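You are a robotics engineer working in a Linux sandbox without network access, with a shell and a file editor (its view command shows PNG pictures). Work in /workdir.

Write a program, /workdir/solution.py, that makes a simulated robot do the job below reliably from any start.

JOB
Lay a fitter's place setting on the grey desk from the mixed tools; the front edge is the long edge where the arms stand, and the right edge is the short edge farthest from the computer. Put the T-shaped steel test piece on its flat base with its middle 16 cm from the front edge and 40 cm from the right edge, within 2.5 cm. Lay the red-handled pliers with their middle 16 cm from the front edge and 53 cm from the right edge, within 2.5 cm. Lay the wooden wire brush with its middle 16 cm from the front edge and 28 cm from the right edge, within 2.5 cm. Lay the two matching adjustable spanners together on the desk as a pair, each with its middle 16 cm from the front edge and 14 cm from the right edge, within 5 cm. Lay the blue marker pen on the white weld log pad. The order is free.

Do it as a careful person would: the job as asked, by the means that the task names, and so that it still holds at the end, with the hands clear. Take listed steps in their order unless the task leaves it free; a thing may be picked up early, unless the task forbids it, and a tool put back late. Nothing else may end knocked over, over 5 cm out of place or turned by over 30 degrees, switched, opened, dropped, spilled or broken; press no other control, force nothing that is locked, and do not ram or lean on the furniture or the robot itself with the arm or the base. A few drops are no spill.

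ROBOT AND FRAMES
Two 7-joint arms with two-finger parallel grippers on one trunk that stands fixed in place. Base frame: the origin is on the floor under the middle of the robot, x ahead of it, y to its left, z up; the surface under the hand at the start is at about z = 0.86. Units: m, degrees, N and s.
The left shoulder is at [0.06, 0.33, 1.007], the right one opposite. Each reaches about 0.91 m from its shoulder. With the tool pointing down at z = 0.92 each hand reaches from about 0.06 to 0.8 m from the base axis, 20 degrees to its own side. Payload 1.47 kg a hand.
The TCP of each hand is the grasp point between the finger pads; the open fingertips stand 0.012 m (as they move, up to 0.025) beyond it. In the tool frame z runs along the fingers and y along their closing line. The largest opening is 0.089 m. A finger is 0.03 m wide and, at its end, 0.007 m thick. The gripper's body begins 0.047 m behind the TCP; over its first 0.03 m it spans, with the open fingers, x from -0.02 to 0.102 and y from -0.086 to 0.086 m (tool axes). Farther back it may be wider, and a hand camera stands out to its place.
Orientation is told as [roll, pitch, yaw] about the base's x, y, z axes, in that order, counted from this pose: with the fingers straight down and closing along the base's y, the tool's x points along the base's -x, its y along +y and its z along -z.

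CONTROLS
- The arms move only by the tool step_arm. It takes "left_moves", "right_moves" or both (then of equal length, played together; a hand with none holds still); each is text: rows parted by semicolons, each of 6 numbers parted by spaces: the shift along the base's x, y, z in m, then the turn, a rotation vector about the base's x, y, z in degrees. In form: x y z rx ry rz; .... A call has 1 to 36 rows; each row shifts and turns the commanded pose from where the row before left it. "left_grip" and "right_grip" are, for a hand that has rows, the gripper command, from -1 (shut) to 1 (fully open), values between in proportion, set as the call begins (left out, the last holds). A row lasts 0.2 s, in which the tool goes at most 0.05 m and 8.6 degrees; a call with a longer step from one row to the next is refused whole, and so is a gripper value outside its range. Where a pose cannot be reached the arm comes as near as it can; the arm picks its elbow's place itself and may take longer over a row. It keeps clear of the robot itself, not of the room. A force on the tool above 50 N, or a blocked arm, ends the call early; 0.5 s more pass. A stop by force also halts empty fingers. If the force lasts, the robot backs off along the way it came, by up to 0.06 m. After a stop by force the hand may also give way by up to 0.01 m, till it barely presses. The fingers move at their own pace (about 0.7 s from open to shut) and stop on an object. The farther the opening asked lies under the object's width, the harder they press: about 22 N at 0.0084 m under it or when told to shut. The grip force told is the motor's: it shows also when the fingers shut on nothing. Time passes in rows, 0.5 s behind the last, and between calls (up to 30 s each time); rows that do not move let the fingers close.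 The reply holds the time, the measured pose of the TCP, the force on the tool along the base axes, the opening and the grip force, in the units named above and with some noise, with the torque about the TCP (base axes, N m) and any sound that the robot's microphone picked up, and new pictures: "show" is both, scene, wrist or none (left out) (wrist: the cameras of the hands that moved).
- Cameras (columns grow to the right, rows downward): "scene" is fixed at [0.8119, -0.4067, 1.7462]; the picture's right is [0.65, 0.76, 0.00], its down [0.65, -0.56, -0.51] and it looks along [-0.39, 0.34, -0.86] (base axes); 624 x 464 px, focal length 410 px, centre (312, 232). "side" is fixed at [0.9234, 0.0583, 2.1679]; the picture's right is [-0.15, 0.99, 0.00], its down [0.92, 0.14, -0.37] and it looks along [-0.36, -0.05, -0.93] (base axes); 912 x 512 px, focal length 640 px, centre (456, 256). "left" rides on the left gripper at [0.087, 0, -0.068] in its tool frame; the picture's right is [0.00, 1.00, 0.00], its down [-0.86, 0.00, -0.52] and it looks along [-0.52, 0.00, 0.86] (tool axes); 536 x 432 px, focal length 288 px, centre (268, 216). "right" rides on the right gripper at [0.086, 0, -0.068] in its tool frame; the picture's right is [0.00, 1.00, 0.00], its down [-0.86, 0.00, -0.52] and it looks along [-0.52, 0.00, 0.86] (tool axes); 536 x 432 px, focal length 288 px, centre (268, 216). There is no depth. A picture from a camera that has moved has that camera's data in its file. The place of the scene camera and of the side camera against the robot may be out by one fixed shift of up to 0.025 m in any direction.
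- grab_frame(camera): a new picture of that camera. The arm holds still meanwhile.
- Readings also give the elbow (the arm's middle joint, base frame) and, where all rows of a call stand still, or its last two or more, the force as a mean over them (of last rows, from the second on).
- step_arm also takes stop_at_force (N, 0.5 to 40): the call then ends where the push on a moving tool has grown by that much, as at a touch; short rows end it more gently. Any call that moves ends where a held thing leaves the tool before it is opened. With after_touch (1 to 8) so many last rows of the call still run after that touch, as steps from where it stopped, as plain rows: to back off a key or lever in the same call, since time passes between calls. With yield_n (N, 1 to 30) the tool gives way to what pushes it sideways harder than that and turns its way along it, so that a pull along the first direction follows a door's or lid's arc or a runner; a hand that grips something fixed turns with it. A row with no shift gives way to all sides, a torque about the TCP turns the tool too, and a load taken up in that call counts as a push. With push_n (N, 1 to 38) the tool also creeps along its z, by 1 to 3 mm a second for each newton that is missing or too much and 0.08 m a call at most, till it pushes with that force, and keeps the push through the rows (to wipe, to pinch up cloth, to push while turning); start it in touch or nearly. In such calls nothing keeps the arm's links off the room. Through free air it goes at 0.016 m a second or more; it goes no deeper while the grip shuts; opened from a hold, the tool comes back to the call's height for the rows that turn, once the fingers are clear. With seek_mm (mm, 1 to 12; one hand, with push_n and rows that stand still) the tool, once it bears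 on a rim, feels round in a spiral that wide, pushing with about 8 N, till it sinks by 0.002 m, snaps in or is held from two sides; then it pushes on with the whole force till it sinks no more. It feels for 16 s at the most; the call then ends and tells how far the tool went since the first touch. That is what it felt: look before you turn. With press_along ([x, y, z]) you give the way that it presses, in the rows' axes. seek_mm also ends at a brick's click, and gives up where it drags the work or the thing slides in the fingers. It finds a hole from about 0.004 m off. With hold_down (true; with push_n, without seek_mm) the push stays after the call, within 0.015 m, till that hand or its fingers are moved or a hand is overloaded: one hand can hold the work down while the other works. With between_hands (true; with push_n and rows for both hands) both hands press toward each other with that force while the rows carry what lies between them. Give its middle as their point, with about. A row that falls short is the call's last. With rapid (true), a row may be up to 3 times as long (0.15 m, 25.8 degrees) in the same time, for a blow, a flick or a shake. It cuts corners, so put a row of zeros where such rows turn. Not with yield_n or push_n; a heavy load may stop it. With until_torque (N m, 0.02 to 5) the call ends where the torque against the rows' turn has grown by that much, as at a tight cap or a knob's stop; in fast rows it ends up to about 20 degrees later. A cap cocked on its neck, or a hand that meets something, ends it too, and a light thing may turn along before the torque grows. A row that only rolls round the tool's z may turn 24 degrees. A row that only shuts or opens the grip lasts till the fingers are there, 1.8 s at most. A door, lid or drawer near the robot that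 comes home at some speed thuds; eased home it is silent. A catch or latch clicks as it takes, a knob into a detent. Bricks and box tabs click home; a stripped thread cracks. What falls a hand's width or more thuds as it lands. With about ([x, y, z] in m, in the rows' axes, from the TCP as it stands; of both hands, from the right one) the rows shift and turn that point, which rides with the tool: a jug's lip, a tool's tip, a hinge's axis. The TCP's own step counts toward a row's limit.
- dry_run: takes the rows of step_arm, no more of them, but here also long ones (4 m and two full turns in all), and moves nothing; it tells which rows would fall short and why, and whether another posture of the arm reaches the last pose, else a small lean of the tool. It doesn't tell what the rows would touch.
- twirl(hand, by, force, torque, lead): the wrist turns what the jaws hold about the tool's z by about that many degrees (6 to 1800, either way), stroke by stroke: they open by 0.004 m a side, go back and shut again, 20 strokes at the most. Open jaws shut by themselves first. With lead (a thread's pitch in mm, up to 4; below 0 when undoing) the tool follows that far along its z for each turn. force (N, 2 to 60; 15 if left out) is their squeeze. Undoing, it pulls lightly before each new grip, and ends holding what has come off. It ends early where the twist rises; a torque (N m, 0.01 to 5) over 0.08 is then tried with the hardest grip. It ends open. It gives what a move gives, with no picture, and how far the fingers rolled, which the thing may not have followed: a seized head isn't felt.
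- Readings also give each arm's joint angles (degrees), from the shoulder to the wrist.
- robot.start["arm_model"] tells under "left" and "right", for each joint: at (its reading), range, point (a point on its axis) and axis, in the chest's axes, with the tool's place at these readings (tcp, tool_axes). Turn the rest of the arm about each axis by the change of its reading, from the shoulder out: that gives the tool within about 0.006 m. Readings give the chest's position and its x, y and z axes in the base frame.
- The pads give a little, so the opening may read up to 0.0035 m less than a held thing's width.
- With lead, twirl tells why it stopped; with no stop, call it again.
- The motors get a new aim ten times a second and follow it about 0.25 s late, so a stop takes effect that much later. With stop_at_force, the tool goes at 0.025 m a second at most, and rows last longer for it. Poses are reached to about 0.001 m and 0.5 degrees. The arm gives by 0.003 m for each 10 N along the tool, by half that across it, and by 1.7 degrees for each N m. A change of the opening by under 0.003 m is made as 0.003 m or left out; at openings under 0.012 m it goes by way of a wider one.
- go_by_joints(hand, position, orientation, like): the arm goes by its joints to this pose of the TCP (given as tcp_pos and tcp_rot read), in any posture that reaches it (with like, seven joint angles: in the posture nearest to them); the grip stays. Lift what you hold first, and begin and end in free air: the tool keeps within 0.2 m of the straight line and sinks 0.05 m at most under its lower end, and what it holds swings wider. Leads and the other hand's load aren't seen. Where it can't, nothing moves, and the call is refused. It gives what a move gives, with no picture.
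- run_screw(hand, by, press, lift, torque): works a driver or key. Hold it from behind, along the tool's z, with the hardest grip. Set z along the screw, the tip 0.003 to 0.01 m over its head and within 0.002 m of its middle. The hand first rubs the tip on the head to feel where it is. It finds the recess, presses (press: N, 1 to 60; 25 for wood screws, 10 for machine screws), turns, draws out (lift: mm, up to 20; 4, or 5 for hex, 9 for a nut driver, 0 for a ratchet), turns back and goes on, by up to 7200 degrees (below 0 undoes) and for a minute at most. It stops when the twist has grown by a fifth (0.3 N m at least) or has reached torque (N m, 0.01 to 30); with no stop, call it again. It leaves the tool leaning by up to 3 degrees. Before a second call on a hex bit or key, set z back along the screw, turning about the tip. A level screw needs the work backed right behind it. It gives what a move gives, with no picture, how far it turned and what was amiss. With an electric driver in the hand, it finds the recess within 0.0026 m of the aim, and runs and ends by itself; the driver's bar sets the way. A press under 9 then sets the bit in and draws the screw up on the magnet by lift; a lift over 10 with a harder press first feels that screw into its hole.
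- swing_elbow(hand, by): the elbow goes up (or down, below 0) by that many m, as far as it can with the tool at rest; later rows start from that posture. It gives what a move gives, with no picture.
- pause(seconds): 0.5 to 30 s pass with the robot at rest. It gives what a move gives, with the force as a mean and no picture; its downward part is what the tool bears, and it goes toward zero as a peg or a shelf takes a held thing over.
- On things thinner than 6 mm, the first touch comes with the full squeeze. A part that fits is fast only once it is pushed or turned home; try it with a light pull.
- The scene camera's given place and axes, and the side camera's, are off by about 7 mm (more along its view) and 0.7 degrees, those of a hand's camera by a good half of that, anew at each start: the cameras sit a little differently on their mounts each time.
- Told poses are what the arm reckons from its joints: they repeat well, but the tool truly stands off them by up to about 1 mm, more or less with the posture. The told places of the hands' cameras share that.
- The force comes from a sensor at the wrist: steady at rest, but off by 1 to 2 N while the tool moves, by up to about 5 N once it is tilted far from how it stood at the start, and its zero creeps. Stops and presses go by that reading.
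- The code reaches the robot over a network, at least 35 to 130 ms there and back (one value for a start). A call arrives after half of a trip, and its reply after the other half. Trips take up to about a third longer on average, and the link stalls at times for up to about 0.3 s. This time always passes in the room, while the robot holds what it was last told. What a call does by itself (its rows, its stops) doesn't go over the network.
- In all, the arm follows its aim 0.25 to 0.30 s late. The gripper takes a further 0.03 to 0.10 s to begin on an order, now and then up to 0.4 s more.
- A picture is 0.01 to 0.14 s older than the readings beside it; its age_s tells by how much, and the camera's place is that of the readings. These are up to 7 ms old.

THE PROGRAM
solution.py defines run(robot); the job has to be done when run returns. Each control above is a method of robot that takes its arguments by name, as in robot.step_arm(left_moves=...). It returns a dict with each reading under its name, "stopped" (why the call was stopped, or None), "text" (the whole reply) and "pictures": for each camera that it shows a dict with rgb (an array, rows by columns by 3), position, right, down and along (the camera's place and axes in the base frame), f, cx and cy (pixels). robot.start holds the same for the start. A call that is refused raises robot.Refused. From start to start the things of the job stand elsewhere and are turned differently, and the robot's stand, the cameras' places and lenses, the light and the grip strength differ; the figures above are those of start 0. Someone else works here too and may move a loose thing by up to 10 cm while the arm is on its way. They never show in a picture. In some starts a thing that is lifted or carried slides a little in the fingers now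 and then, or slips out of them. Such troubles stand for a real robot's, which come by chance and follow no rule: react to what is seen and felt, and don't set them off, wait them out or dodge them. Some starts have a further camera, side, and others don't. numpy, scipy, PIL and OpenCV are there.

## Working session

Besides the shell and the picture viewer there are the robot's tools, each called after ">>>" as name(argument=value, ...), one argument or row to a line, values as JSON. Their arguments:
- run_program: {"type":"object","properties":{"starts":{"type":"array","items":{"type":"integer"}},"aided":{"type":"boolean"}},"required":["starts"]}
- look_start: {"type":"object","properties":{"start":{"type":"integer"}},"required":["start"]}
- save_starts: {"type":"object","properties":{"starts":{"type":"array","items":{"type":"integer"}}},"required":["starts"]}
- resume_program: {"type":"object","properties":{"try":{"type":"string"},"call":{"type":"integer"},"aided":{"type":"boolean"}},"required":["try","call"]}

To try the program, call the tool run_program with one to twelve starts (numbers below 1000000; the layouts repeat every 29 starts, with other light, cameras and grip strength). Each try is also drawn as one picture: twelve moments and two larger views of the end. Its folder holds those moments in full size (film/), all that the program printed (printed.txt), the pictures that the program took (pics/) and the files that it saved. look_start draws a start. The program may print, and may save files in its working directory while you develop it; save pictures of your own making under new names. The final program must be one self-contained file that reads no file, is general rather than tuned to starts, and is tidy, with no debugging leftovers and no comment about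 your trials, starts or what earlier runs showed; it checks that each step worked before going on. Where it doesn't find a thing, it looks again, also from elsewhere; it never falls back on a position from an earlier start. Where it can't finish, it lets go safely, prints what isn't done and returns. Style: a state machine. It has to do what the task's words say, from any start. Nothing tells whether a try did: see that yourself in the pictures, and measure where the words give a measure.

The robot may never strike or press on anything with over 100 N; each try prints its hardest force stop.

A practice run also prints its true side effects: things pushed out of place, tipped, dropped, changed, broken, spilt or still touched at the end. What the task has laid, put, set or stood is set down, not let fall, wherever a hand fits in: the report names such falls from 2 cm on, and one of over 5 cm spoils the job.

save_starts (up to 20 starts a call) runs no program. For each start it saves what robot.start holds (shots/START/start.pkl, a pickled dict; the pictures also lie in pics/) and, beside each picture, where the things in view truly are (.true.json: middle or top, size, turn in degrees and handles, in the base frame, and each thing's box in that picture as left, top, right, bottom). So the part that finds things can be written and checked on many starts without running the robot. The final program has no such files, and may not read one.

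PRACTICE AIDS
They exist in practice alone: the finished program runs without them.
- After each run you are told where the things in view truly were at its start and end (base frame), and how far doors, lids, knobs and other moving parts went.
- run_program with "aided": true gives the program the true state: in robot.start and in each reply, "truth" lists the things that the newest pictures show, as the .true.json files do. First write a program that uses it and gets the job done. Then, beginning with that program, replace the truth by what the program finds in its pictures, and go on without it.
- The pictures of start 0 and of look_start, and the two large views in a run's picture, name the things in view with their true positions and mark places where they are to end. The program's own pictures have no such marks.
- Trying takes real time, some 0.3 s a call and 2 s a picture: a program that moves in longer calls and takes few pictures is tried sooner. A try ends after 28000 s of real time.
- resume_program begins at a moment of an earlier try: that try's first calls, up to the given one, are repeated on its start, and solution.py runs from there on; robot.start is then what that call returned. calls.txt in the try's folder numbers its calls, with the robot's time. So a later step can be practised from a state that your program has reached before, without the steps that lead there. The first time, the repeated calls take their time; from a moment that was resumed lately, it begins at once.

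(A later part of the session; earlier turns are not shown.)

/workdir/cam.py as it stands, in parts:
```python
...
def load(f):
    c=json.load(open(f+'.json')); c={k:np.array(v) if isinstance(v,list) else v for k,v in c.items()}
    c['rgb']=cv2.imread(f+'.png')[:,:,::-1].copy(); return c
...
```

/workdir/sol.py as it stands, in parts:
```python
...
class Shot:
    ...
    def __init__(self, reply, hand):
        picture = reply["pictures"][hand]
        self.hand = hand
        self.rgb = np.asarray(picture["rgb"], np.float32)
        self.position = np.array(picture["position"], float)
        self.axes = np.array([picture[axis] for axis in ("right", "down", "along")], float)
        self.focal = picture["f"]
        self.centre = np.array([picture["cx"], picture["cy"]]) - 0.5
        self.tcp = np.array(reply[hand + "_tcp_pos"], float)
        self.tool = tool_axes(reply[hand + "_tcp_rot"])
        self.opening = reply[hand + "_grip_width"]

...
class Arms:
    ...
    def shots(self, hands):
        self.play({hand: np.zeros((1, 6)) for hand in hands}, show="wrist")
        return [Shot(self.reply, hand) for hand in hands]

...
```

>>> run_program(
  starts=[1,2,3,4,5,9,17,26],
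  aided=true,
)

```text
start 1: the program ran to its end; ended at 220 s after 92 calls; force stops 0; side effects: none; picture: runs/008_start1/film.png
truly, at the start (base frame, m): steel test piece middle [0.513, -0.026, 0.882], turned 90.0 degrees; grey desk top top [0.54, -0.15, 0.86], turned 0.0 degrees; pliers middle [0.599, 0.134, 0.868], turned 0.0 degrees; wire brush middle [0.705, -0.359, 0.88], turned 0.0 degrees; adjustable spanner middle [0.796, -0.238, 0.868], turned -169.0 degrees; adjustable spanner middle [0.749, 0.006, 0.868], turned -170.0 degrees; marker pen middle [0.248, 0.292, 0.869], turned -111.0 degrees; weld log pad middle [0.701, 0.285, 0.866], turned 8.0 degrees
truly, at the end (base frame, m): steel test piece middle [0.36, -0.048, 0.882], turned 0.0 degrees; grey desk top top [0.54, -0.15, 0.86], turned 0.0 degrees; pliers middle [0.359, 0.073, 0.868], turned -1.0 degrees; wire brush middle [0.365, -0.169, 0.88], turned 0.0 degrees; adjustable spanner middle [0.359, -0.341, 0.868], turned 179.0 degrees; adjustable spanner middle [0.358, -0.276, 0.868], turned 180.0 degrees; marker pen middle [0.701, 0.282, 0.881], turned -172.0 degrees; weld log pad middle [0.702, 0.279, 0.866], turned 8.0 degrees
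truly, parts that move: desk drawer slides from 0 (shut) to 85 (open) mm: 0 at the start, 0 to 0 on the way, 0 at the end

start 2: the program ran to its end; ended at 476 s after 230 calls; force stops 0; side effects: none; picture: runs/008_start2/film.png
truly, at the start (base frame, m): steel test piece middle [0.51, -0.009, 0.882], turned 90.0 degrees; grey desk top top [0.54, -0.1, 0.86], turned 0.0 degrees; pliers middle [0.523, 0.092, 0.868], turned 0.0 degrees; wire brush middle [0.581, -0.271, 0.88], turned 0.0 degrees; adjustable spanner middle [0.77, -0.239, 0.868], turned 90.0 degrees; adjustable spanner middle [0.736, -0.014, 0.868], turned 8.0 degrees; marker pen middle [0.388, 0.342, 0.869], turned -102.0 degrees; weld log pad middle [0.581, 0.342, 0.866], turned -99.0 degrees; spanner middle [0.68, -0.09, 0.864], turned 0.0 degrees
truly, at the end (base frame, m): steel test piece middle [0.361, -0.002, 0.882], turned -180.0 degrees; grey desk top top [0.54, -0.1, 0.86], turned 0.0 degrees; pliers middle [0.358, 0.122, 0.868], turned 0.0 degrees; wire brush middle [0.367, -0.12, 0.88], turned 0.0 degrees; adjustable spanner middle [0.362, -0.227, 0.868], turned -180.0 degrees; adjustable spanner middle [0.621, -0.282, 0.868], turned 120.0 degrees; marker pen middle [0.579, 0.342, 0.881], turned -99.0 degrees; weld log pad middle [0.581, 0.342, 0.866], turned -99.0 degrees; spanner middle [0.68, -0.09, 0.864], turned 0.0 degrees
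truly, parts that move: desk drawer slides from 0 (shut) to 85 (open) mm: 0 at the start, 0 to 0 on the way, 0 at the end
Not done: the adjustable spanner is not at its place.

start 3: the program ran to its end; ended at 278 s after 129 calls; force stops 0; side effects: none; picture: runs/008_start3/film.png
truly, at the start (base frame, m): steel test piece middle [0.727, 0.118, 0.882], turned 90.0 degrees; grey desk top top [0.59, -0.15, 0.86], turned 0.0 degrees; pliers middle [0.523, 0.055, 0.868], turned 0.0 degrees; wire brush middle [0.655, -0.281, 0.88], turned 0.0 degrees; adjustable spanner middle [0.756, -0.22, 0.868], turned 0.0 degrees; adjustable spanner middle [0.739, -0.009, 0.868], turned 12.0 degrees; marker pen middle [0.465, 0.26, 0.869], turned 21.0 degrees; weld log pad middle [0.706, 0.285, 0.866], turned 8.0 degrees
truly, at the end (base frame, m): steel test piece middle [0.41, -0.05, 0.882], turned 0.0 degrees; grey desk top top [0.59, -0.15, 0.86], turned 0.0 degrees; pliers middle [0.411, 0.071, 0.868], turned -1.0 degrees; wire brush middle [0.416, -0.171, 0.88], turned 0.0 degrees; adjustable spanner middle [0.411, -0.343, 0.868], turned -1.0 degrees; adjustable spanner middle [0.419, -0.279, 0.868], turned 0.0 degrees; marker pen middle [0.712, 0.283, 0.881], turned 8.0 degrees; weld log pad middle [0.706, 0.285, 0.866], turned 8.0 degrees
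truly, parts that move: desk drawer slides from 0 (shut) to 85 (open) mm: 0 at the start, 0 to 0 on the way, 0 at the end

start 4: the program ran to its end; ended at 242 s after 110 calls; force stops 0; side effects: none; picture: runs/008_start4/film.png
truly, at the start (base frame, m): steel test piece middle [0.572, -0.069, 0.882], turned 90.0 degrees; grey desk top top [0.64, -0.1, 0.86], turned 0.0 degrees; pliers middle [0.488, 0.23, 0.868], turned 0.0 degrees; wire brush middle [0.837, -0.343, 0.88], turned 0.0 degrees; adjustable spanner middle [0.83, -0.208, 0.868], turned 151.0 degrees; adjustable spanner middle [0.796, 0.081, 0.868], turned -167.0 degrees; marker pen middle [0.518, 0.371, 0.869], turned 84.0 degrees; weld log pad middle [0.738, 0.3, 0.866], turned -6.0 degrees
truly, at the end (base frame, m): steel test piece middle [0.456, -0.001, 0.882], turned -180.0 degrees; grey desk top top [0.64, -0.1, 0.86], turned 0.0 degrees; pliers middle [0.461, 0.124, 0.868], turned 1.0 degrees; wire brush middle [0.46, -0.12, 0.88], turned 1.0 degrees; adjustable spanner middle [0.455, -0.292, 0.868], turned 180.0 degrees; adjustable spanner middle [0.46, -0.227, 0.868], turned 180.0 degrees; marker pen middle [0.737, 0.297, 0.881], turned -6.0 degrees; weld log pad middle [0.738, 0.3, 0.866], turned -6.0 degrees

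start 5: the program ran to its end; ended at 199 s after 88 calls; force stops 0; side effects: none; picture: runs/008_start5/film.png
truly, at the start (base frame, m): steel test piece middle [0.481, 0.115, 0.882], turned 90.0 degrees; grey desk top top [0.54, -0.1, 0.86], turned 0.0 degrees; pliers middle [0.387, 0.297, 0.868], turned 0.0 degrees; wire brush middle [0.762, -0.289, 0.88], turned 0.0 degrees; adjustable spanner middle [0.718, -0.191, 0.868], turned -7.0 degrees; adjustable spanner middle [0.667, -0.008, 0.868], turned -15.0 degrees; marker pen middle [0.272, 0.376, 0.869], turned 163.0 degrees; weld log pad middle [0.709, 0.334, 0.866], turned -46.0 degrees; spanner middle [0.68, -0.116, 0.864], turned 0.0 degrees
truly, at the end (base frame, m): steel test piece middle [0.362, 0.001, 0.882], turned 0.0 degrees; grey desk top top [0.54, -0.1, 0.86], turned 0.0 degrees; pliers middle [0.352, 0.124, 0.868], turned 0.0 degrees; wire brush middle [0.361, -0.118, 0.88], turned 0.0 degrees; adjustable spanner middle [0.364, -0.293, 0.868], turned 1.0 degrees; adjustable spanner middle [0.36, -0.229, 0.868], turned 0.0 degrees; marker pen middle [0.695, 0.354, 0.881], turned 134.0 degrees; weld log pad middle [0.709, 0.334, 0.866], turned -46.0 degrees; spanner middle [0.68, -0.116, 0.864], turned 0.0 degrees
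truly, parts that move: desk drawer slides from 0 (shut) to 85 (open) mm: 0 at the start, 0 to 0 on the way, 0 at the end

start 9: the program ran to its end; ended at 353 s after 156 calls; force stops 0; side effects: none; picture: runs/008_start9/film.png
truly, at the start (base frame, m): steel test piece middle [0.45, 0.017, 0.882], turned 90.0 degrees; grey desk top top [0.54, -0.2, 0.86], turned 0.0 degrees; pliers middle [0.508, 0.301, 0.868], turned 0.0 degrees; wire brush middle [0.558, -0.341, 0.88], turned 0.0 degrees; adjustable spanner middle [0.824, -0.308, 0.868], turned 101.0 degrees; adjustable spanner middle [0.761, -0.068, 0.868], turned -11.0 degrees; marker pen middle [0.297, 0.274, 0.869], turned -163.0 degrees; weld log pad middle [0.754, 0.234, 0.866], turned -105.0 degrees; spanner middle [0.759, -0.165, 0.864], turned 0.0 degrees
truly, at the end (base frame, m): steel test piece middle [0.361, -0.1, 0.882], turned 0.0 degrees; grey desk top top [0.54, -0.2, 0.86], turned 0.0 degrees; pliers middle [0.362, 0.021, 0.868], turned 0.0 degrees; wire brush middle [0.359, -0.22, 0.88], turned 0.0 degrees; adjustable spanner middle [0.872, -0.302, 0.868], turned 87.0 degrees; adjustable spanner middle [0.359, -0.394, 0.868], turned -5.0 degrees; marker pen middle [0.755, 0.235, 0.881], turned 74.0 degrees; weld log pad middle [0.751, 0.235, 0.866], turned -105.0 degrees
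truly, parts that move: desk drawer slides from 0 (shut) to 85 (open) mm: 0 at the start, 0 to 0 on the way, 0 at the end
Not done: the adjustable spanner was not found.

start 17: the program ran to its end; ended at 283 s after 126 calls; force stops 0; side effects: none; picture: runs/008_start17/film.png
truly, at the start (base frame, m): steel test piece middle [0.569, 0.081, 0.882], turned 90.0 degrees; grey desk top top [0.59, -0.15, 0.86], turned 0.0 degrees; pliers middle [0.375, 0.186, 0.868], turned 0.0 degrees; wire brush middle [0.535, -0.404, 0.88], turned 0.0 degrees; adjustable spanner middle [0.713, -0.289, 0.868], turned 13.0 degrees; adjustable spanner middle [0.742, -0.066, 0.868], turned -162.0 degrees; marker pen middle [0.36, 0.314, 0.869], turned 133.0 degrees; weld log pad middle [0.82, 0.266, 0.866], turned -137.0 degrees
truly, at the end (base frame, m): steel test piece middle [0.411, -0.049, 0.882], turned 0.0 degrees; grey desk top top [0.59, -0.15, 0.86], turned 0.0 degrees; pliers middle [0.41, 0.073, 0.868], turned -1.0 degrees; wire brush middle [0.416, -0.17, 0.88], turned -1.0 degrees; adjustable spanner middle [0.412, -0.343, 0.868], turned 1.0 degrees; adjustable spanner middle [0.41, -0.279, 0.868], turned -1.0 degrees; marker pen middle [0.829, 0.26, 0.881], turned 44.0 degrees; weld log pad middle [0.824, 0.261, 0.866], turned -136.0 degrees; spanner middle [0.73, -0.168, 0.864], turned 0.0 degrees
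truly, parts that move: desk drawer slides from 0 (shut) to 85 (open) mm: 0 at the start, 0 to 0 on the way, 0 at the end

start 26: the program ran to its end; ended at 385 s after 172 calls; force stops 0; side effects: hex key was pushed out of place; picture: runs/008_start26/film.png
truly, at the start (base frame, m): steel test piece middle [0.568, -0.033, 0.882], turned 90.0 degrees; grey desk top top [0.64, -0.1, 0.86], turned 0.0 degrees; pliers middle [0.48, 0.2, 0.868], turned 0.0 degrees; wire brush middle [0.616, -0.25, 0.88], turned 0.0 degrees; adjustable spanner middle [0.714, -0.17, 0.868], turned 0.0 degrees; adjustable spanner middle [0.798, 0.062, 0.868], turned 151.0 degrees; marker pen middle [0.396, 0.299, 0.869], turned -122.0 degrees; weld log pad middle [0.627, 0.346, 0.866], turned -179.0 degrees; spanner middle [0.744, -0.065, 0.864], turned 0.0 degrees
truly, at the end (base frame, m): steel test piece middle [0.46, 0.0, 0.882], turned 180.0 degrees; grey desk top top [0.64, -0.1, 0.86], turned 0.0 degrees; pliers middle [0.46, 0.123, 0.868], turned -1.0 degrees; wire brush middle [0.465, -0.12, 0.88], turned 0.0 degrees; adjustable spanner middle [0.46, -0.293, 0.868], turned 0.0 degrees; adjustable spanner middle [0.459, -0.228, 0.868], turned 179.0 degrees; marker pen middle [0.626, 0.346, 0.881], turned -179.0 degrees; weld log pad middle [0.627, 0.346, 0.866], turned -179.0 degrees
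truly, parts that move: desk drawer slides from 0 (shut) to 85 (open) mm: 0 at the start, 0 to 0 on the way, 0 at the end
```

```bash
cd /workdir && python3 brief.py 008 | cut -c1-210 | head -130
```

```text
== runs/008_start1
  s  #15 t44 l n7 g9.00 [0.3671, 0.0809, 0.8836] [0.0, -0.1, 179.9] F [-0.1, -0.1, -1.9] w 0.0492 21.8 E 0.069 stopped in row 7 (left hand): the force on the tool changed by as much as was asked; the commanded 
  c  wire brush [ 0.485 -0.169 179.25 ] s0.87 err [120. -0. 179.] z0.88 tilt0 offgoal [127. -0.] 179
  e CHECK -> CHOOSE cpu0.3 wire brush [ 0.485 -0.169 179.25 ] s0.87 err [120. -0. 179.] z0.88 tilt0 offgoal [127. -0.] 179
  ! APPROACH -> CHOOSE cpu0.3 wire brush [ 0.356 -0.169 -0.375] s0.88 err [-9. 0. -0.] z0.88 tilt0 | wire brush left grip [0.035 0. 0.039 0. 0. 0. ] from [ 0.485
  e APPROACH -> CHOOSE cpu0.3 wire brush [ 0.356 -0.169 -0.375] s0.88 err [-9. 0. -0.] z0.88 tilt0
   pliL adjR adjL marL steR wirR wirL | elbow room 0.102
== runs/008_start2
  s  #15 t45 l n4 g9.00 [0.5801, 0.3422, 0.8992] [0.1, 0.1, -99.3] F [-0.1, 0.1, 0.5] w 0.0163 27.7 E 0.1791 stopped in row 4 (left hand): the force on the tool changed by as much as was asked; the commanded po
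  s  #77 t180 r n35 g9.00 [0.7483, -0.0336, 0.9161] [-0.1, 21.0, -172.2] F [-1.1, 0.1, 0.2] w 0.0 20.1 E 0.289 stopped in row 3 (right hand): the held thing left the tool; the commanded pose is now the measured
  ! CARRY -> LET_GO cpu0.0  | adjustable spanner right grip [ 0.016 -0. 0.03 0. 21. 180. ]
  c  adjustable spanner [ 0.742 -0.024 6.5 ] s0.75 err [ 3. -1. 2.] z0.868 tilt0 offgoal [122. 256.] -114
  s  #88 t197 r n35 g9.00 [0.752, -0.0447, 0.9161] [-0.2, 20.9, -173.6] F [-1.3, 0.1, 0.1] w 0.0 22.5 E 0.2889 stopped in row 4 (right hand): the held thing left the tool; the commanded pose is now the measured
  ! CARRY -> LET_GO cpu0.0  | adjustable spanner right grip [ 0.016 -0. 0.03 0. 21. 180. ]
  c  adjustable spanner [ 0.743 -0.032 3.875] s0.72 err [-0. -2. 1.] z0.868 tilt0 offgoal [123. 249.] -116
  s  #99 t215 r n36 g9.00 [0.7533, -0.0451, 0.9164] [0.1, 21.0, -176.5] F [-1.3, 0.4, 0.6] w 0.0 21.3 E 0.289 stopped in row 3 (right hand): the held thing left the tool; the commanded pose is now the measured 
  ! CARRY -> LET_GO cpu0.0  | adjustable spanner right grip [ 0.016 -0. 0.03 0. 21. 180. ]
  c  adjustable spanner [ 0.746 -0.041 1.688] s0.74 err [-0. -2. 1.] z0.868 tilt0 offgoal [126. 240.] -118
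  s  #110 t232 r n36 g9.00 [0.7595, -0.0466, 0.9205] [8.0, 28.0, -179.4] F [-1.4, -0.2, 0.0] w 0.0 22.4 E 0.2789 stopped in row 3 (right hand): the held thing left the tool; the commanded pose is now the measur
  ! CARRY -> LET_GO cpu0.0  | adjustable spanner right grip [ 0.013 0.003 0.032 8. 28. 180
  c  adjustable spanner [ 0.747 -0.046 354.812] s0.84 err [-0. 1. -0.] z0.868 tilt0 offgoal [127. 235.] -125
  c  adjustable spanner [ 0.617 -0.278 114.438] s0.80 err [-1. -1. -1.] z0.868 tilt0 offgoal [-2. 2.] -6
   Not done: the adjustable spanner is not at its place.
   marL pliR adjR steL wirR adjR adjR adjR adjR adjR adjR adjR adjR adjR adjR adjR adjR adjR | elbow room 0.138
== runs/008_start3
  s  #14 t40 r n8 g9.00 [0.4181, 0.0792, 0.9119] [0.2, 0.1, 179.9] F [-0.1, -0.1, -0.2] w 0.0 21.5 E 0.145 stopped in row 8 (right hand): the held thing left the tool; the commanded pose is now the measured one
  ! CARRY -> LET_GO cpu0.0  | pliers right grip [ 0.008 0. 0.024 0. 0. 180. ] from [ 0.525
  c  pliers [0.456 0.075 5.188] s0.92 err [0. 1. 0.] z0.868 tilt1 offgoal [45. -4.] 5
  ! GRASP -> LET_GO cpu0.0 adjustable spanner [ 0.756 -0.218 -0.188] s0.85 err [ 12. -50. -4.] z0.868 tilt0 | adjustable spanner right grip [ 0.018 0.001 0.031 4. 14. 180
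  c  adjustable spanner [ 0.744 -0.168 4.812] s0.73 err [ 0. -0. 1.] z0.868 tilt0 offgoal [335. 175.] 5
  s  #50 t110 r n6 g9.00 [0.4282, -0.3431, 0.8942] [-0.2, 14.2, 179.8] F [-0.5, 0.1, -2.5] w 0.0208 27.8 E -0.0002 stopped in row 6 (right hand): the force on the tool changed by as much as was asked; the comma
  s  #51 t111 r n2 g9.00 [0.4279, -0.3423, 0.8941] [0.3, 14.0, 180.0] F [-0.6, 0.1, -2.0] w 0.0208 28.1 E 0.0022 stopped in row 2 (right hand): the force on the tool changed by as much as was asked; the command
      dry: right hand would fall short: row 1, 2 (row 1: joint 1 at its end (1 is at the shoulder); short by 0.008 m and 0.0 degrees; another posture of the arm reaches the last pose)
  ! APPROACH -> CHOOSE cpu0.5 adjustable spanner [ 0.738 -0.006 12.062] s0.80 err [-1. 3. 0.] z0.868 tilt0 | adjustable spanner right grip [ 0.016 -0. 0.03 0. 21. 180. ]
  s  #118 t254 r n6 g9.00 [0.4256, -0.2783, 0.89] [0.0, 0.0, 179.7] F [-0.1, 0.3, -2.6] w 0.0236 27.6 E 0.09 stopped in row 6 (right hand): the force on the tool changed by as much as was asked; the commanded p
   pliR pliL adjR adjR marL wirR adjR steL adjL adjR | elbow room 0.174
== runs/008_start4
  s  #24 t64 r n19 g-0.10 [0.8128, -0.1982, 0.8963] [0.5, 28.2, 151.3] F [-0.3, -1.0, -0.9] w 0.0396 0.1 E 0.3062 stopped in row 19 (right hand): the force on the tool changed by as much as was asked; the comma
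  ! REACH -> LET_GO cpu0.0 adjustable spanner [ 0.828 -0.207 150.938] s0.72 err [-2. 1. -0.] z0.868 tilt0 | adjustable spanner right grip [ 0.017 0. 0.03 0. 28. 0. ] fr
  c  adjustable spanner [ 0.776 -0.203 151.5 ] s0.87 err [-1. 1. 0.] z0.868 tilt0 offgoal [316. 90.] -29
  s  #36 t86 r n6 g9.00 [0.4487, -0.2923, 0.8923] [0.5, 14.3, -179.6] F [-0.2, -0.6, -3.1] w 0.0216 27.9 E 0.0239 stopped in row 6 (right hand): the force on the tool changed by as much as was asked; the comman
  s  #73 t168 r n24 g9.00 [0.5374, -0.0528, 0.9293] [-0.3, 0.2, 102.5] F [0.3, -0.1, -0.2] w 0.0 22.6 E 0.1949 stopped in row 6 (right hand): the held thing left the tool; the commanded pose is now the measured
  ! CARRY -> LET_GO cpu0.0  | steel test piece right grip [0. 0.005 0.041 0. 0. 0. ] from 
  c  steel test piece [ 0.575 -0.071 89.812] s0.84 err [ 0. -2. -0.] z0.882 tilt0 offgoal [117. -70.] -90
  s  #85 t190 r n6 g9.00 [0.4579, -0.0051, 0.9058] [-0.2, -0.2, -179.5] F [0.2, 0.1, -4.0] w 0.0049 27.0 E 0.172 stopped in row 6 (right hand): the force on the tool changed by as much as was asked; the command
  s  #86 t192 r n2 g9.00 [0.4591, -0.0049, 0.9057] [0.3, -0.1, -179.6] F [-0.3, -0.2, -2.6] w 0.0049 27.4 E 0.1741 stopped in row 2 (right hand): the force on the tool changed by as much as was asked; the comma
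  s  #98 t216 r n6 g9.00 [0.4929, -0.1195, 0.9063] [0.1, 35.2, -179.9] F [-0.7, -1.3, -2.6] w 0.0301 27.7 E 0.0778 stopped in row 6 (right hand): the force on the tool changed by as much as was asked; the comma
   pliL adjR adjR adjL marL steR steR wirR | elbow room 0.154
== runs/008_start5
  s  #52 t119 l n7 g9.00 [0.3603, 0.1316, 0.8856] [0.2, -0.2, 179.9] F [0.2, -0.1, -1.9] w 0.0492 28.5 E 0.0951 stopped in row 7 (left hand): the force on the tool changed by as much as was asked; the commanded
   adjR adjL marL pliL steL wirR | elbow room 0.112
== runs/008_start9
  s  #26 t62 r n25 g9.00 [0.7133, -0.1404, 0.9177] [-0.1, 20.8, 172.4] F [-0.3, 0.1, -0.3] w 0.0 22.5 E 0.229 stopped in row 7 (right hand): the held thing left the tool; the commanded pose is now the measured 
  ! CARRY -> LET_GO cpu0.0  | adjustable spanner right grip [ 0.016 -0. 0.03 0. 21. 180. ]
  c  adjustable spanner [ 0.724 -0.119 351.312] s0.84 err [ 1. -2. 1.] z0.868 tilt0 offgoal [366. 273.] -8
  s  #38 t85 r n7 g9.00 [0.3757, -0.3917, 0.8945] [3.8, 13.8, 179.7] F [-0.1, 0.1, -2.3] w 0.0203 27.8 E -0.076 stopped in row 7 (right hand): the force on the tool changed by as much as was asked; the commande
  ! GRASP -> LET_GO cpu0.0 adjustable spanner [ 0.823 -0.309 98.875] s0.76 err [-1. -1. -2.] z0.868 tilt0 | adjustable spanner right grip [ 0.015 0.006 0.033 17. 0. 180
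  c  adjustable spanner [ 0.834 -0.307 97.812] s0.80 err [-0. 0. 1.] z0.868 tilt0 offgoal [476. 22.] 98
  s  #87 t199 l n6 g9.00 [0.367, 0.0291, 0.885] [0.2, -0.2, 179.8] F [0.1, 0.4, -1.8] w 0.0499 28.4 E 0.09 stopped in row 6 (left hand): the force on the tool changed by as much as was asked; the commanded pose
  ! GRASP -> LET_GO cpu0.0 adjustable spanner [ 0.837 -0.309 97.062] s0.81 err [ 3. -2. 0.] z0.868 tilt0 | adjustable spanner right grip [ 0.014 0.006 0.035 17. -21. 1
  c  adjustable spanner [ 0.847 -0.3 93.875] s0.58 err [-5. 3. 1.] z0.868 tilt0 offgoal [489. 29.] 94
  s  #106 t238 r n20 g-0.10 [0.84, -0.2795, 0.9025] [22.2, 14.2, -89.7] F [-0.2, 0.1, -0.2] w 0.0397 0.1 E 0.3371 stopped in row 20 (right hand): the force on the tool changed by as much as was asked; the comma
  ! REACH -> LET_GO cpu0.0 adjustable spanner [ 0.851 -0.297 90.188] s0.66 err [-1. 6. -3.] z0.868 tilt0 | adjustable spanner right grip [ 0.019 0.008 0.036 22. 14. 18
  c  adjustable spanner [ 0.854 -0.298 93.188] s0.68 err [0. 4. 0.] z0.868 tilt0 offgoal [496. 31.] 93
  ! GRASP -> LET_GO cpu0.0 adjustable spanner [ 0.853 -0.303 89.812] s0.71 err [-1. -1. -3.] z0.868 tilt0 | adjustable spanner right grip [ 0.013 0.008 0.035 22. -7. 18
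  c  adjustable spanner [ 0.86 -0.3 86.125] s0.38 err [-7. 2. -2.] z0.868 tilt0 offgoal [502. 29.] 86
  s  #124 t268 r n20 g-0.10 [0.8518, -0.285, 0.8962] [22.0, 28.2, -89.2] F [-0.4, 0.1, 0.2] w 0.04 0.1 E 0.343 stopped in row 20 (right hand): the force on the tool changed by as much as was asked; the commande
  ! GRASP -> LET_GO cpu0.0 adjustable spanner [ 0.86 -0.299 90.75 ] s0.48 err [-7. 3. 3.] z0.868 tilt0 | adjustable spanner right grip [ 0.014 0.008 0.037 22. 28. 18
  ! CHECK -> SURVEY cpu0.4 adjustable spanner [ 0.86 -0.299 90.75 ] s0.48 err [-12. 3. 4.] z0.868 tilt0 offgoal [502. 30.] 91 | adjustable spanner right grip [ 0.014 0.008 0.037 22. 28. 18
  e CHECK -> SURVEY cpu0.4 adjustable spanner [ 0.86 -0.299 90.75 ] s0.48 err [-12. 3. 4.] z0.868 tilt0 offgoal [502. 30.] 91
  e  adjustable spanner [ 0.857 -0.301 87.938] s0.53 fl0.0 err [-15. 1. 1.] z0.868 tilt0
  ! APPROACH -> SURVEY cpu0.4 adjustable spanner [ 0.857 -0.301 87.938] s0.53 err [-15. 1. 1.] z0.868 tilt0 | adjustable spanner right grip [ -0.02 0.008 0.034 22. 0. 180
  e APPROACH -> SURVEY cpu0.4 adjustable spanner [ 0.857 -0.301 87.938] s0.53 err [-15. 1. 1.] z0.868 tilt0
  e  plain spanner [ 0.857 -0.318 90. ] s0.56 fl0.0 err [ 98. -150. 92.] z0.864 tilt1
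   Not done: the adjustable spanner was not found.
   wirR adjR adjR adjR marL steR pliL adjR adjR adjR adjR adjR | elbow room 0.061
== runs/008_start17
  ! GRASP -> LET_GO cpu0.0 steel test piece [ 0.57 0.083 90.188] s0.89 err [29. 48. 0.] z0.882 tilt0 | steel test piece left grip [ 0. 0.005 0.041 0. 0. 180. ] fro
  c  steel test piece [ 0.542 0.037 90.375] s0.95 err [2. 2. 0.] z0.882 tilt0 offgoal [132. 87.] 91
  c  wire brush [ 0.54 -0.171 179.438] s0.91 err [ 124. -1. -180.] z0.88 tilt0 offgoal [131. -1.] 180
  e CHECK -> CHOOSE cpu0.3 wire brush [ 0.54 -0.171 179.438] s0.91 err [ 124. -1. -180.] z0.88 tilt0 offgoal [131. -1.] 180
  ! APPROACH -> CHOOSE cpu0.3 wire brush [ 0.419 -0.169 -0.562] s0.91 err [3. 1. 0.] z0.88 tilt0 | wire brush right grip [0.035 0. 0.039 0. 0. 0. ] from [ 0.54
  s  #90 t203 r n34 g9.00 [0.7043, -0.1215, 0.9172] [-0.2, 14.3, -178.7] F [0.0, 0.2, -0.5] w 0.0 21.3 E 0.234 stopped in row 7 (right hand): the held thing left the tool; the commanded pose is now the measured
  ! CARRY -> LET_GO cpu0.0  | adjustable spanner right grip [ 0.012 0. 0.029 0. 14. 0. ] f
  c  adjustable spanner [ 0.727 -0.091 190. ] s0.77 err [-2. -0. -1.] z0.868 tilt0 offgoal [118. 240.] 130
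   adjR pliL steL steR wirR wirR marL adjR adjR adjR | elbow room 0.117
== runs/008_start26
  ! GRASP -> LET_GO cpu0.0 adjustable spanner [ 0.798 0.061 150. ] s0.72 err [-0. -1. -1.] z0.868 tilt0 | adjustable spanner right grip [ 0.013 0.008 0.037 22. -21. 1
  c  adjustable spanner [ 0.803 0.071 146.812] s0.76 err [ 1. -1. -1.] z0.868 tilt0 offgoal [345. 298.] 147
  ! GRASP -> LET_GO cpu0.0 adjustable spanner [ 0.799 0.073 146.875] s0.80 err [-3. 1. -1.] z0.868 tilt0 | adjustable spanner left grip [ 0.014 0.006 0.035 -17. 21. 0.
  c  adjustable spanner [ 0.81 0.083 143.688] s0.90 err [ 0. -2. -1.] z0.868 tilt0 offgoal [352. 310.] 144
  ! GRASP -> LET_GO cpu0.0 adjustable spanner [ 0.803 0.082 144.812] s0.73 err [-7. -3. -0.] z0.868 tilt0 | adjustable spanner left grip [ 0.014 0.006 0.035 17. -21. 18
  c  adjustable spanner [ 0.818 0.092 139.812] s0.78 err [ 3. -1. -1.] z0.868 tilt0 offgoal [359. 319.] 140
  ! GRASP -> LET_GO cpu0.0 adjustable spanner [ 0.815 0.092 140.375] s0.84 err [ 0. -1. -1.] z0.868 tilt0 | adjustable spanner left grip [ 0.014 0.006 0.035 -17. 21. 0.
  c  adjustable spanner [ 0.823 0.104 137.438] s0.94 err [ 0. -1. -1.] z0.868 tilt0 offgoal [364. 331.] 137
  ! GRASP -> LET_GO cpu0.0 adjustable spanner [ 0.826 0.104 136.812] s0.78 err [ 3. -1. -1.] z0.868 tilt0 | adjustable spanner left grip [ 0.014 0.006 0.035 17. -21. 18
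  c  adjustable spanner [ 0.837 0.119 134.812] s0.79 err [ 3. -1. -1.] z0.868 tilt0 offgoal [378. 346.] 135
  ! GRASP -> LET_GO cpu0.0 adjustable spanner [ 0.834 0.119 135.562] s0.90 err [-0. -1. -0.] z0.868 tilt0 | adjustable spanner left grip [ 0.014 0.006 0.035 -17. 21. 0.
  c  adjustable spanner [ 0.842 0.129 132.25 ] s0.95 err [-1. -1. -1.] z0.868 tilt0 offgoal [383. 356.] 132
  ! GRASP -> LET_GO cpu0.0 adjustable spanner [ 0.844 0.129 131.25 ] s0.74 err [ 1. -1. -2.] z0.868 tilt0 | adjustable spanner left grip [ 0.014 0.006 0.035 17. -21. 18
  c  adjustable spanner [ 0.863 0.147 127.062] s0.80 err [ 2. -1. -2.] z0.868 tilt0 offgoal [404. 380.] 127
  ! GRASP -> LET_GO cpu0.0 adjustable spanner [ 0.86 0.147 128.125] s0.95 err [-1. -1. -1.] z0.868 tilt0 | adjustable spanner left grip [ 0.001 0.008 0.037 -22. 28. 0.
  c  adjustable spanner [ 0.865 0.153 129.438] s0.94 err [-2. -1. -1.] z0.868 tilt0 offgoal [406. 380.] 129
  s  #157 t348 l n19 g-0.10 [0.8536, 0.1717, 0.8917] [4.1, 42.2, 130.9] F [1.7, 0.3, 0.3] w 0.04 0.2 E 0.344 stopped in row 19 (left hand): the force on the tool changed by as much as was asked; the commanded p
   pliL marL wirR adjR steL adjR adjL adjL adjL adjL adjL adjL adjL adjL | elbow room 0.049
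```

```bash
cd /workdir && grep -n "PLAN" runs/008_start2/log.txt | sed 's/  */ /g' | cut -c30-220; grep "^   #\(7[3-8]\|11[7-9]\|12[0-3]\) " runs/008_start2/log.txt | cut -c1-170; grep -h "close look" runs/008_start*/log.txt | sed 's/  */ /g; s/array//; s/np.float64//' | awk '{printf "%s; ", substr($0,13,45)}' | cut -c1-4500
```

```text
PLAN marker pen left grip [0. 0. 0.027 0. 0. 0. ] from [ 0.388 0.344 257.75 ] to [ 0.58 0.342 260.562] cost 0.11 lift 30 turn 3
PLAN pliers right grip [ 0.021 0. 0.026 0. -7. 180. ] from [ 0.522 0.099 -0.75 ] to [0.359 0.129 0.112] cost 0.37 lift 28 turn 1
PLAN adjustable spanner right grip [ 0.015 0.003 0.029 -8. 0. 0. ] from [ 0.771 -0.242 89.625] to [ 0.36 -0.229 180.113] cost 0.70 lift 28 turn 90
PLAN steel test piece left grip [0. 0.005 0.041 0. 0. 0. ] from [ 0.511 -0.009 90.375] to [ 0.359 -0.001 180.113] cost 0.16 lift 28 turn 90
PLAN wire brush right grip [ 0.035 0. 0.039 0. 0. 180. ] from [ 0.579 -0.271 0. ] to [ 0.359 -0.121 0.112] cost 0.19 lift 29 turn 0
 PLAN adjustable spanner right grip [ 0.016 -0. 0.03 0. 21. 180. ] from [ 0.735 -0.014 6.875] to [ 0.62 -0.28 120.112] cost 1.57 lift 28 turn 113
 PLAN adjustable spanner right grip [ 0.016 -0. 0.03 0. 21. 180. ] from [ 0.742 -0.024 6.5 ] to [ 0.62 -0.28 120.112] cost 1.57 lift 28 turn 114
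 PLAN adjustable spanner right grip [ 0.016 -0. 0.03 0. 21. 180. ] from [ 0.743 -0.032 3.875] to [ 0.62 -0.28 120.112] cost 1.56 lift 28 turn 116
 PLAN adjustable spanner right grip [ 0.013 0.003 0.032 8. 28. 180. ] from [ 0.746 -0.041 1.688] to [ 0.62 -0.28 120.112] cost 1.79 lift 28 turn 118
 PLAN adjustable spanner right grip [ 0.013 0.003 0.032 8. 28. 180. ] from [ 0.747 -0.046 354.812] to [ 0.62 -0.28 120.112] cost 1.78 lift 28 turn 125
 PLAN adjustable spanner right grip [0.015 0. 0.027 0. 0. 0. ] from [ 0.617 -0.278 114.438] to [ 0.62 -0.28 120.112] cost 1.00 lift 28 turn 6
 PLAN adjustable spanner right grip [ 0.015 0. 0.027 0. 0. 180. ] from [ 0.621 -0.281 119.438] to [ 0.62 -0.28 120.112] cost 0.99 lift 28 turn 1
 PLAN adjustable spanner right grip [0.015 0. 0.027 0. 0. 0. ] from [ 0.62 -0.281 120. ] to [ 0.62 -0.28 120.112] cost 0.99 lift 28 turn 0
 PLAN adjustable spanner right grip [ 0.015 0. 0.027 0. 0. 180. ] from [ 0.621 -0.28 120. ] to [ 0.62 -0.28 120.112] cost 0.99 lift 28 turn 0
 PLAN adjustable spanner right grip [0.015 0. 0.027 0. 0. 0. ] from [ 0.62 -0.278 120.188] to [ 0.62 -0.28 120.112] cost 0.99 lift 28 turn -0
 PLAN adjustable spanner right grip [0.015 0. 0.027 0. 0. 0. ] from [ 0.621 -0.279 120. ] to [ 0.62 -0.28 120.112] cost 0.99 lift 28 turn 0
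 PLAN adjustable spanner right grip [ 0.015 0. 0.027 0. 0. 180. ] from [ 0.621 -0.28 119.812] to [ 0.62 -0.28 120.112] cost 0.99 lift 28 turn 0
 PLAN adjustable spanner right grip [0.015 0. 0.027 0. 0. 0. ] from [ 0.621 -0.282 120.188] to [ 0.62 -0.28 120.112] cost 0.99 lift 28 turn -0
   #74 t177 r n20 g-0.10 [0.7546, -0.0133, 0.8904] [0.2, 21.1, -171.4] F [-1.1, 0.4, 0.1] M [-0.04, -0.16, -0.03] w 0.0403 0.1 J7 24.8 E 0.2989 
   #75 t178 r n1 g9.00 [0.7544, -0.0132, 0.8899] [0.2, 21.0, -171.3] F [-1.1, 0.5, 0.2] M [-0.05, -0.15, -0.02] w 0.0403 0.0 J7 24.8 E 0.2989 
   #76 t179 r n1 g-1.00 [0.7542, -0.0126, 0.8915] [0.3, 21.1, -171.3] F [-1.8, 1.2, 2.5] M [-0.08, -0.2, -0.02] w 0.0243 27.9 J7 24.8 E 0.2991 
   #77 t180 r n35 g9.00 [0.7483, -0.0336, 0.9161] [-0.1, 21.0, -172.2] F [-1.1, 0.1, 0.2] M [-0.02, -0.14, -0.01] w 0.0 20.1 J7 24.0 E 0.289 stopped in row 3 (right hand)
   #78 t181 r n1 g-0.10 [0.7481, -0.0332, 0.9162] [-0.1, 21.0, -172.2] F [-1.2, 0.2, 0.0] M [-0.02, -0.15, -0.02] w 0.04 0.1 J7 24.0 E 0.288 
   #118 t245 r n19 g-0.10 [0.7588, -0.0432, 0.8926] [7.9, 28.0, 174.3] F [-2.4, 0.5, -0.7] M [-0.08, -0.35, 0.05] w 0.04 0.0 J7 48.3 E 0.2861 
   #119 t246 r n1 g9.00 [0.7588, -0.0433, 0.8924] [7.9, 28.0, 174.3] F [-1.9, 0.4, -0.5] M [-0.05, -0.27, 0.04] w 0.04 0.0 J7 48.3 E 0.2849 
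   #120 t247 r n1 g-1.00 [0.7585, -0.0427, 0.8928] [8.2, 28.3, 174.6] F [-2.4, 1.7, 0.5] M [-0.05, -0.28, 0.07] w 0.0218 28.4 J7 48.5 E 0.2851 
   #121 t255 r n36 g9.00 [0.6106, -0.271, 0.9199] [7.9, 28.0, -79.0] F [0.1, 0.2, -2.1] M [-0.09, 0.01, -0.01] w 0.0211 27.7 J7 -119.8 E 0.2001 
   #122 t256 r n4 g9.00 [0.612, -0.2714, 0.9203] [8.1, 27.7, -59.8] F [0.5, 0.5, -2.2] M [-0.12, 0.05, 0.03] w 0.0211 27.3 J7 -132.1 E 0.229 
   #123 t258 r n7 g9.00 [0.6104, -0.2695, 0.8927] [8.2, 28.2, -59.7] F [-0.4, -0.2, 3.7] M [-0.02, 0.13, 0.03] w 0.0211 27.8 J7 -133.8 E 0.2359 
(([-0.001, -0.001, -0.75 ]), (0.7685296368364; None; None; (([-0.001, -0.002, 0. ]), (0.9001605548848611; (([ 0. , 0.003, -0.375]), (0.7509235495772993; (([ 0.007, -0. , 0. ]), (0.9456043466705402)); (([ 0. , -0.003, 1.312]), (0.694470751556961); (([-0.003, 0. , -0.938]), (0.8292578351025296; None; (([0. , 0.002, 0. ]), (0.6904244000433628)); (([ 0.007, -0. , 0. ]), (0.927469239595189)); (([-0.003, 0.003, -0.188]), (0.94210392975438; None; None; (([-0.002, -0.002, -1.312]), (0.7255656976767; (([-0. , -0.001, 0. ]), (0.9206521096231973)); (([ 0.002, -0.001, 0. ]), (0.7314460959677881; (([0. , 0.004, 0.375]), (0.653757701930501)); None; (([0.007, 0. , 0. ]), (0.9675060148052644)); (([-0.003, 0.001, 0.75 ]), (0.810765680185821; (([-0.004, 0.001, 0.375]), (0.771872407530924; (([-0.001, 0.001, 0.562]), (0.777567707427928; (([-0.004, 0. , 0. ]), (0.7549811248162299)); (([ 0. , 0. , -0.562]), (0.7562723871891496)); (([ 0. , 0.002, -0.562]), (0.8394106730429245; (([-0.002, 0.004, -0.375]), (0.78624696503964; (([-0. , 0.002, -0.562]), (0.851773293503359); (([ 0. , -0.002, 0.188]), (0.7954622150259084; (([ 0. , 0.002, -0.375]), (0.8295538783885389; (([ 0.002, -0.003, 0.188]), (0.81349001908976; (([ 0. , -0.002, 0. ]),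 (0.7882827805286047)); (([ 0.001, 0.001, -0.562]), (0.84356620418519; (([-0.003, -0. , -0.75 ]), (0.806002036001083; (([-0.002, -0.001, -0.375]), (0.9121006452728; (([ 0.006, 0. , -0.188]), (0.8884378129662993; (([-0.003, -0.001, 1.125]), (0.69789307988451; None; (([-0.004, 0.002, 2.625]), (0.446123465128002; None; (([0.005, 0.006, 5.438]), (0.3565525715289552; None; (([-0. , -0.001, 0. ]), (0.4178817689414662)); None; (([ 0.001, -0.002, 1.125]), (0.39673115495739; None; None; (([-0.002, -0.001, -1.125]), (0.8209711488922; (([-0.002, 0. , -0.938]), (0.8221470765340095; None; (([-0.001, -0.001, -0.188]), (0.6449654217039; (([-0.001, 0. , 1.125]), (0.8805971557692331); (([ 0.006, -0. , -0.375]), (0.932243285577224; (([-0. , 0. , -0.375]), (0.6957974942500333)); (([ 0.001, 0.001, -0.938]), (0.66001957558720; (([ 0.001, -0.002, 0.188]), (0.69508826023187; (([0.001, 0.001, 0.75 ]), (0.8162308586178224; None; None; (([ 0. , 0.001, -0.188]), (0.8402800376309358; None; None; (([ 0. , 0. , -0.188]), (0.8560609098584172)); (([-0.003, -0.001, 1.312]), (0.65856147532617; (([-0. , 0. , -0.562]), (0.671345054289378)); None; (([ 0.001, -0. , -0.188]), (0.815257764585578; (([-0.001, -0. , -0.375]), (0.705480646963801; (([ 0.001, 0.001, -0.188]), (0.90376054922772; (([ 0.004, 0.001, -0.188]), (0.91838011540827; (([ 0. , -0. , 0.75]), (0.6404018339691562)); (([-0.002, -0.002, 1.5 ]), (0.733071357722039; (([ 0.002, -0.001, 2.625]), (0.83056993089167; (([-0.002, -0. , -0.375]), (0.863588786989596; (([-0.001, 0.003, -0.938]), (0.69165548879365; (([-0. , 0.002, 0.562]), (0.8082568655618284); (([-0.001, -0.004, -2.062]), (0.4916678114546; (([ 0.002, -0.004, 3. ]), (0.7149464836730677; (([-0.005, -0.003, -2.062]), (0.3919459489874; 
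```

```bash
cd /workdir && cat > pic.py <<'E'
import sys,pickle,numpy as np,cv2
# pic.py scale ncols run:n run:n ...
sc=float(sys.argv[1]); nc=int(sys.argv[2]); ims=[]
for a in sys.argv[3:]:
    r,n=a.split(':'); S=pickle.load(open(f'runs/{r}/shots.pkl','rb'))
    s=min(S,key=lambda s:abs(s['n']-int(n)))
    for h,p in s['pictures'].items():
        im=cv2.resize(p['rgb'],None,fx=sc,fy=sc,interpolation=cv2.INTER_AREA if sc<1 else cv2.INTER_CUBIC).copy()
        cv2.putText(im,f"{r[4:]} #{s['n']} {s['state']} {h}",(3,12),0,0.45,(255,255,0),1); ims.append(im)
while len(ims)%nc: ims.append(0*ims[0])
cv2.imwrite('v/a.png',np.vstack([np.hstack(ims[i:i+nc]) for i in range(0,len(ims),nc)])[:,:,::-1])
E
python3 pic.py 0.9 3 008_start2:75 008_start2:119 008_start9:46 008_start1:80 008_start1:72 008_start9:141
```

```text
(no output)
```

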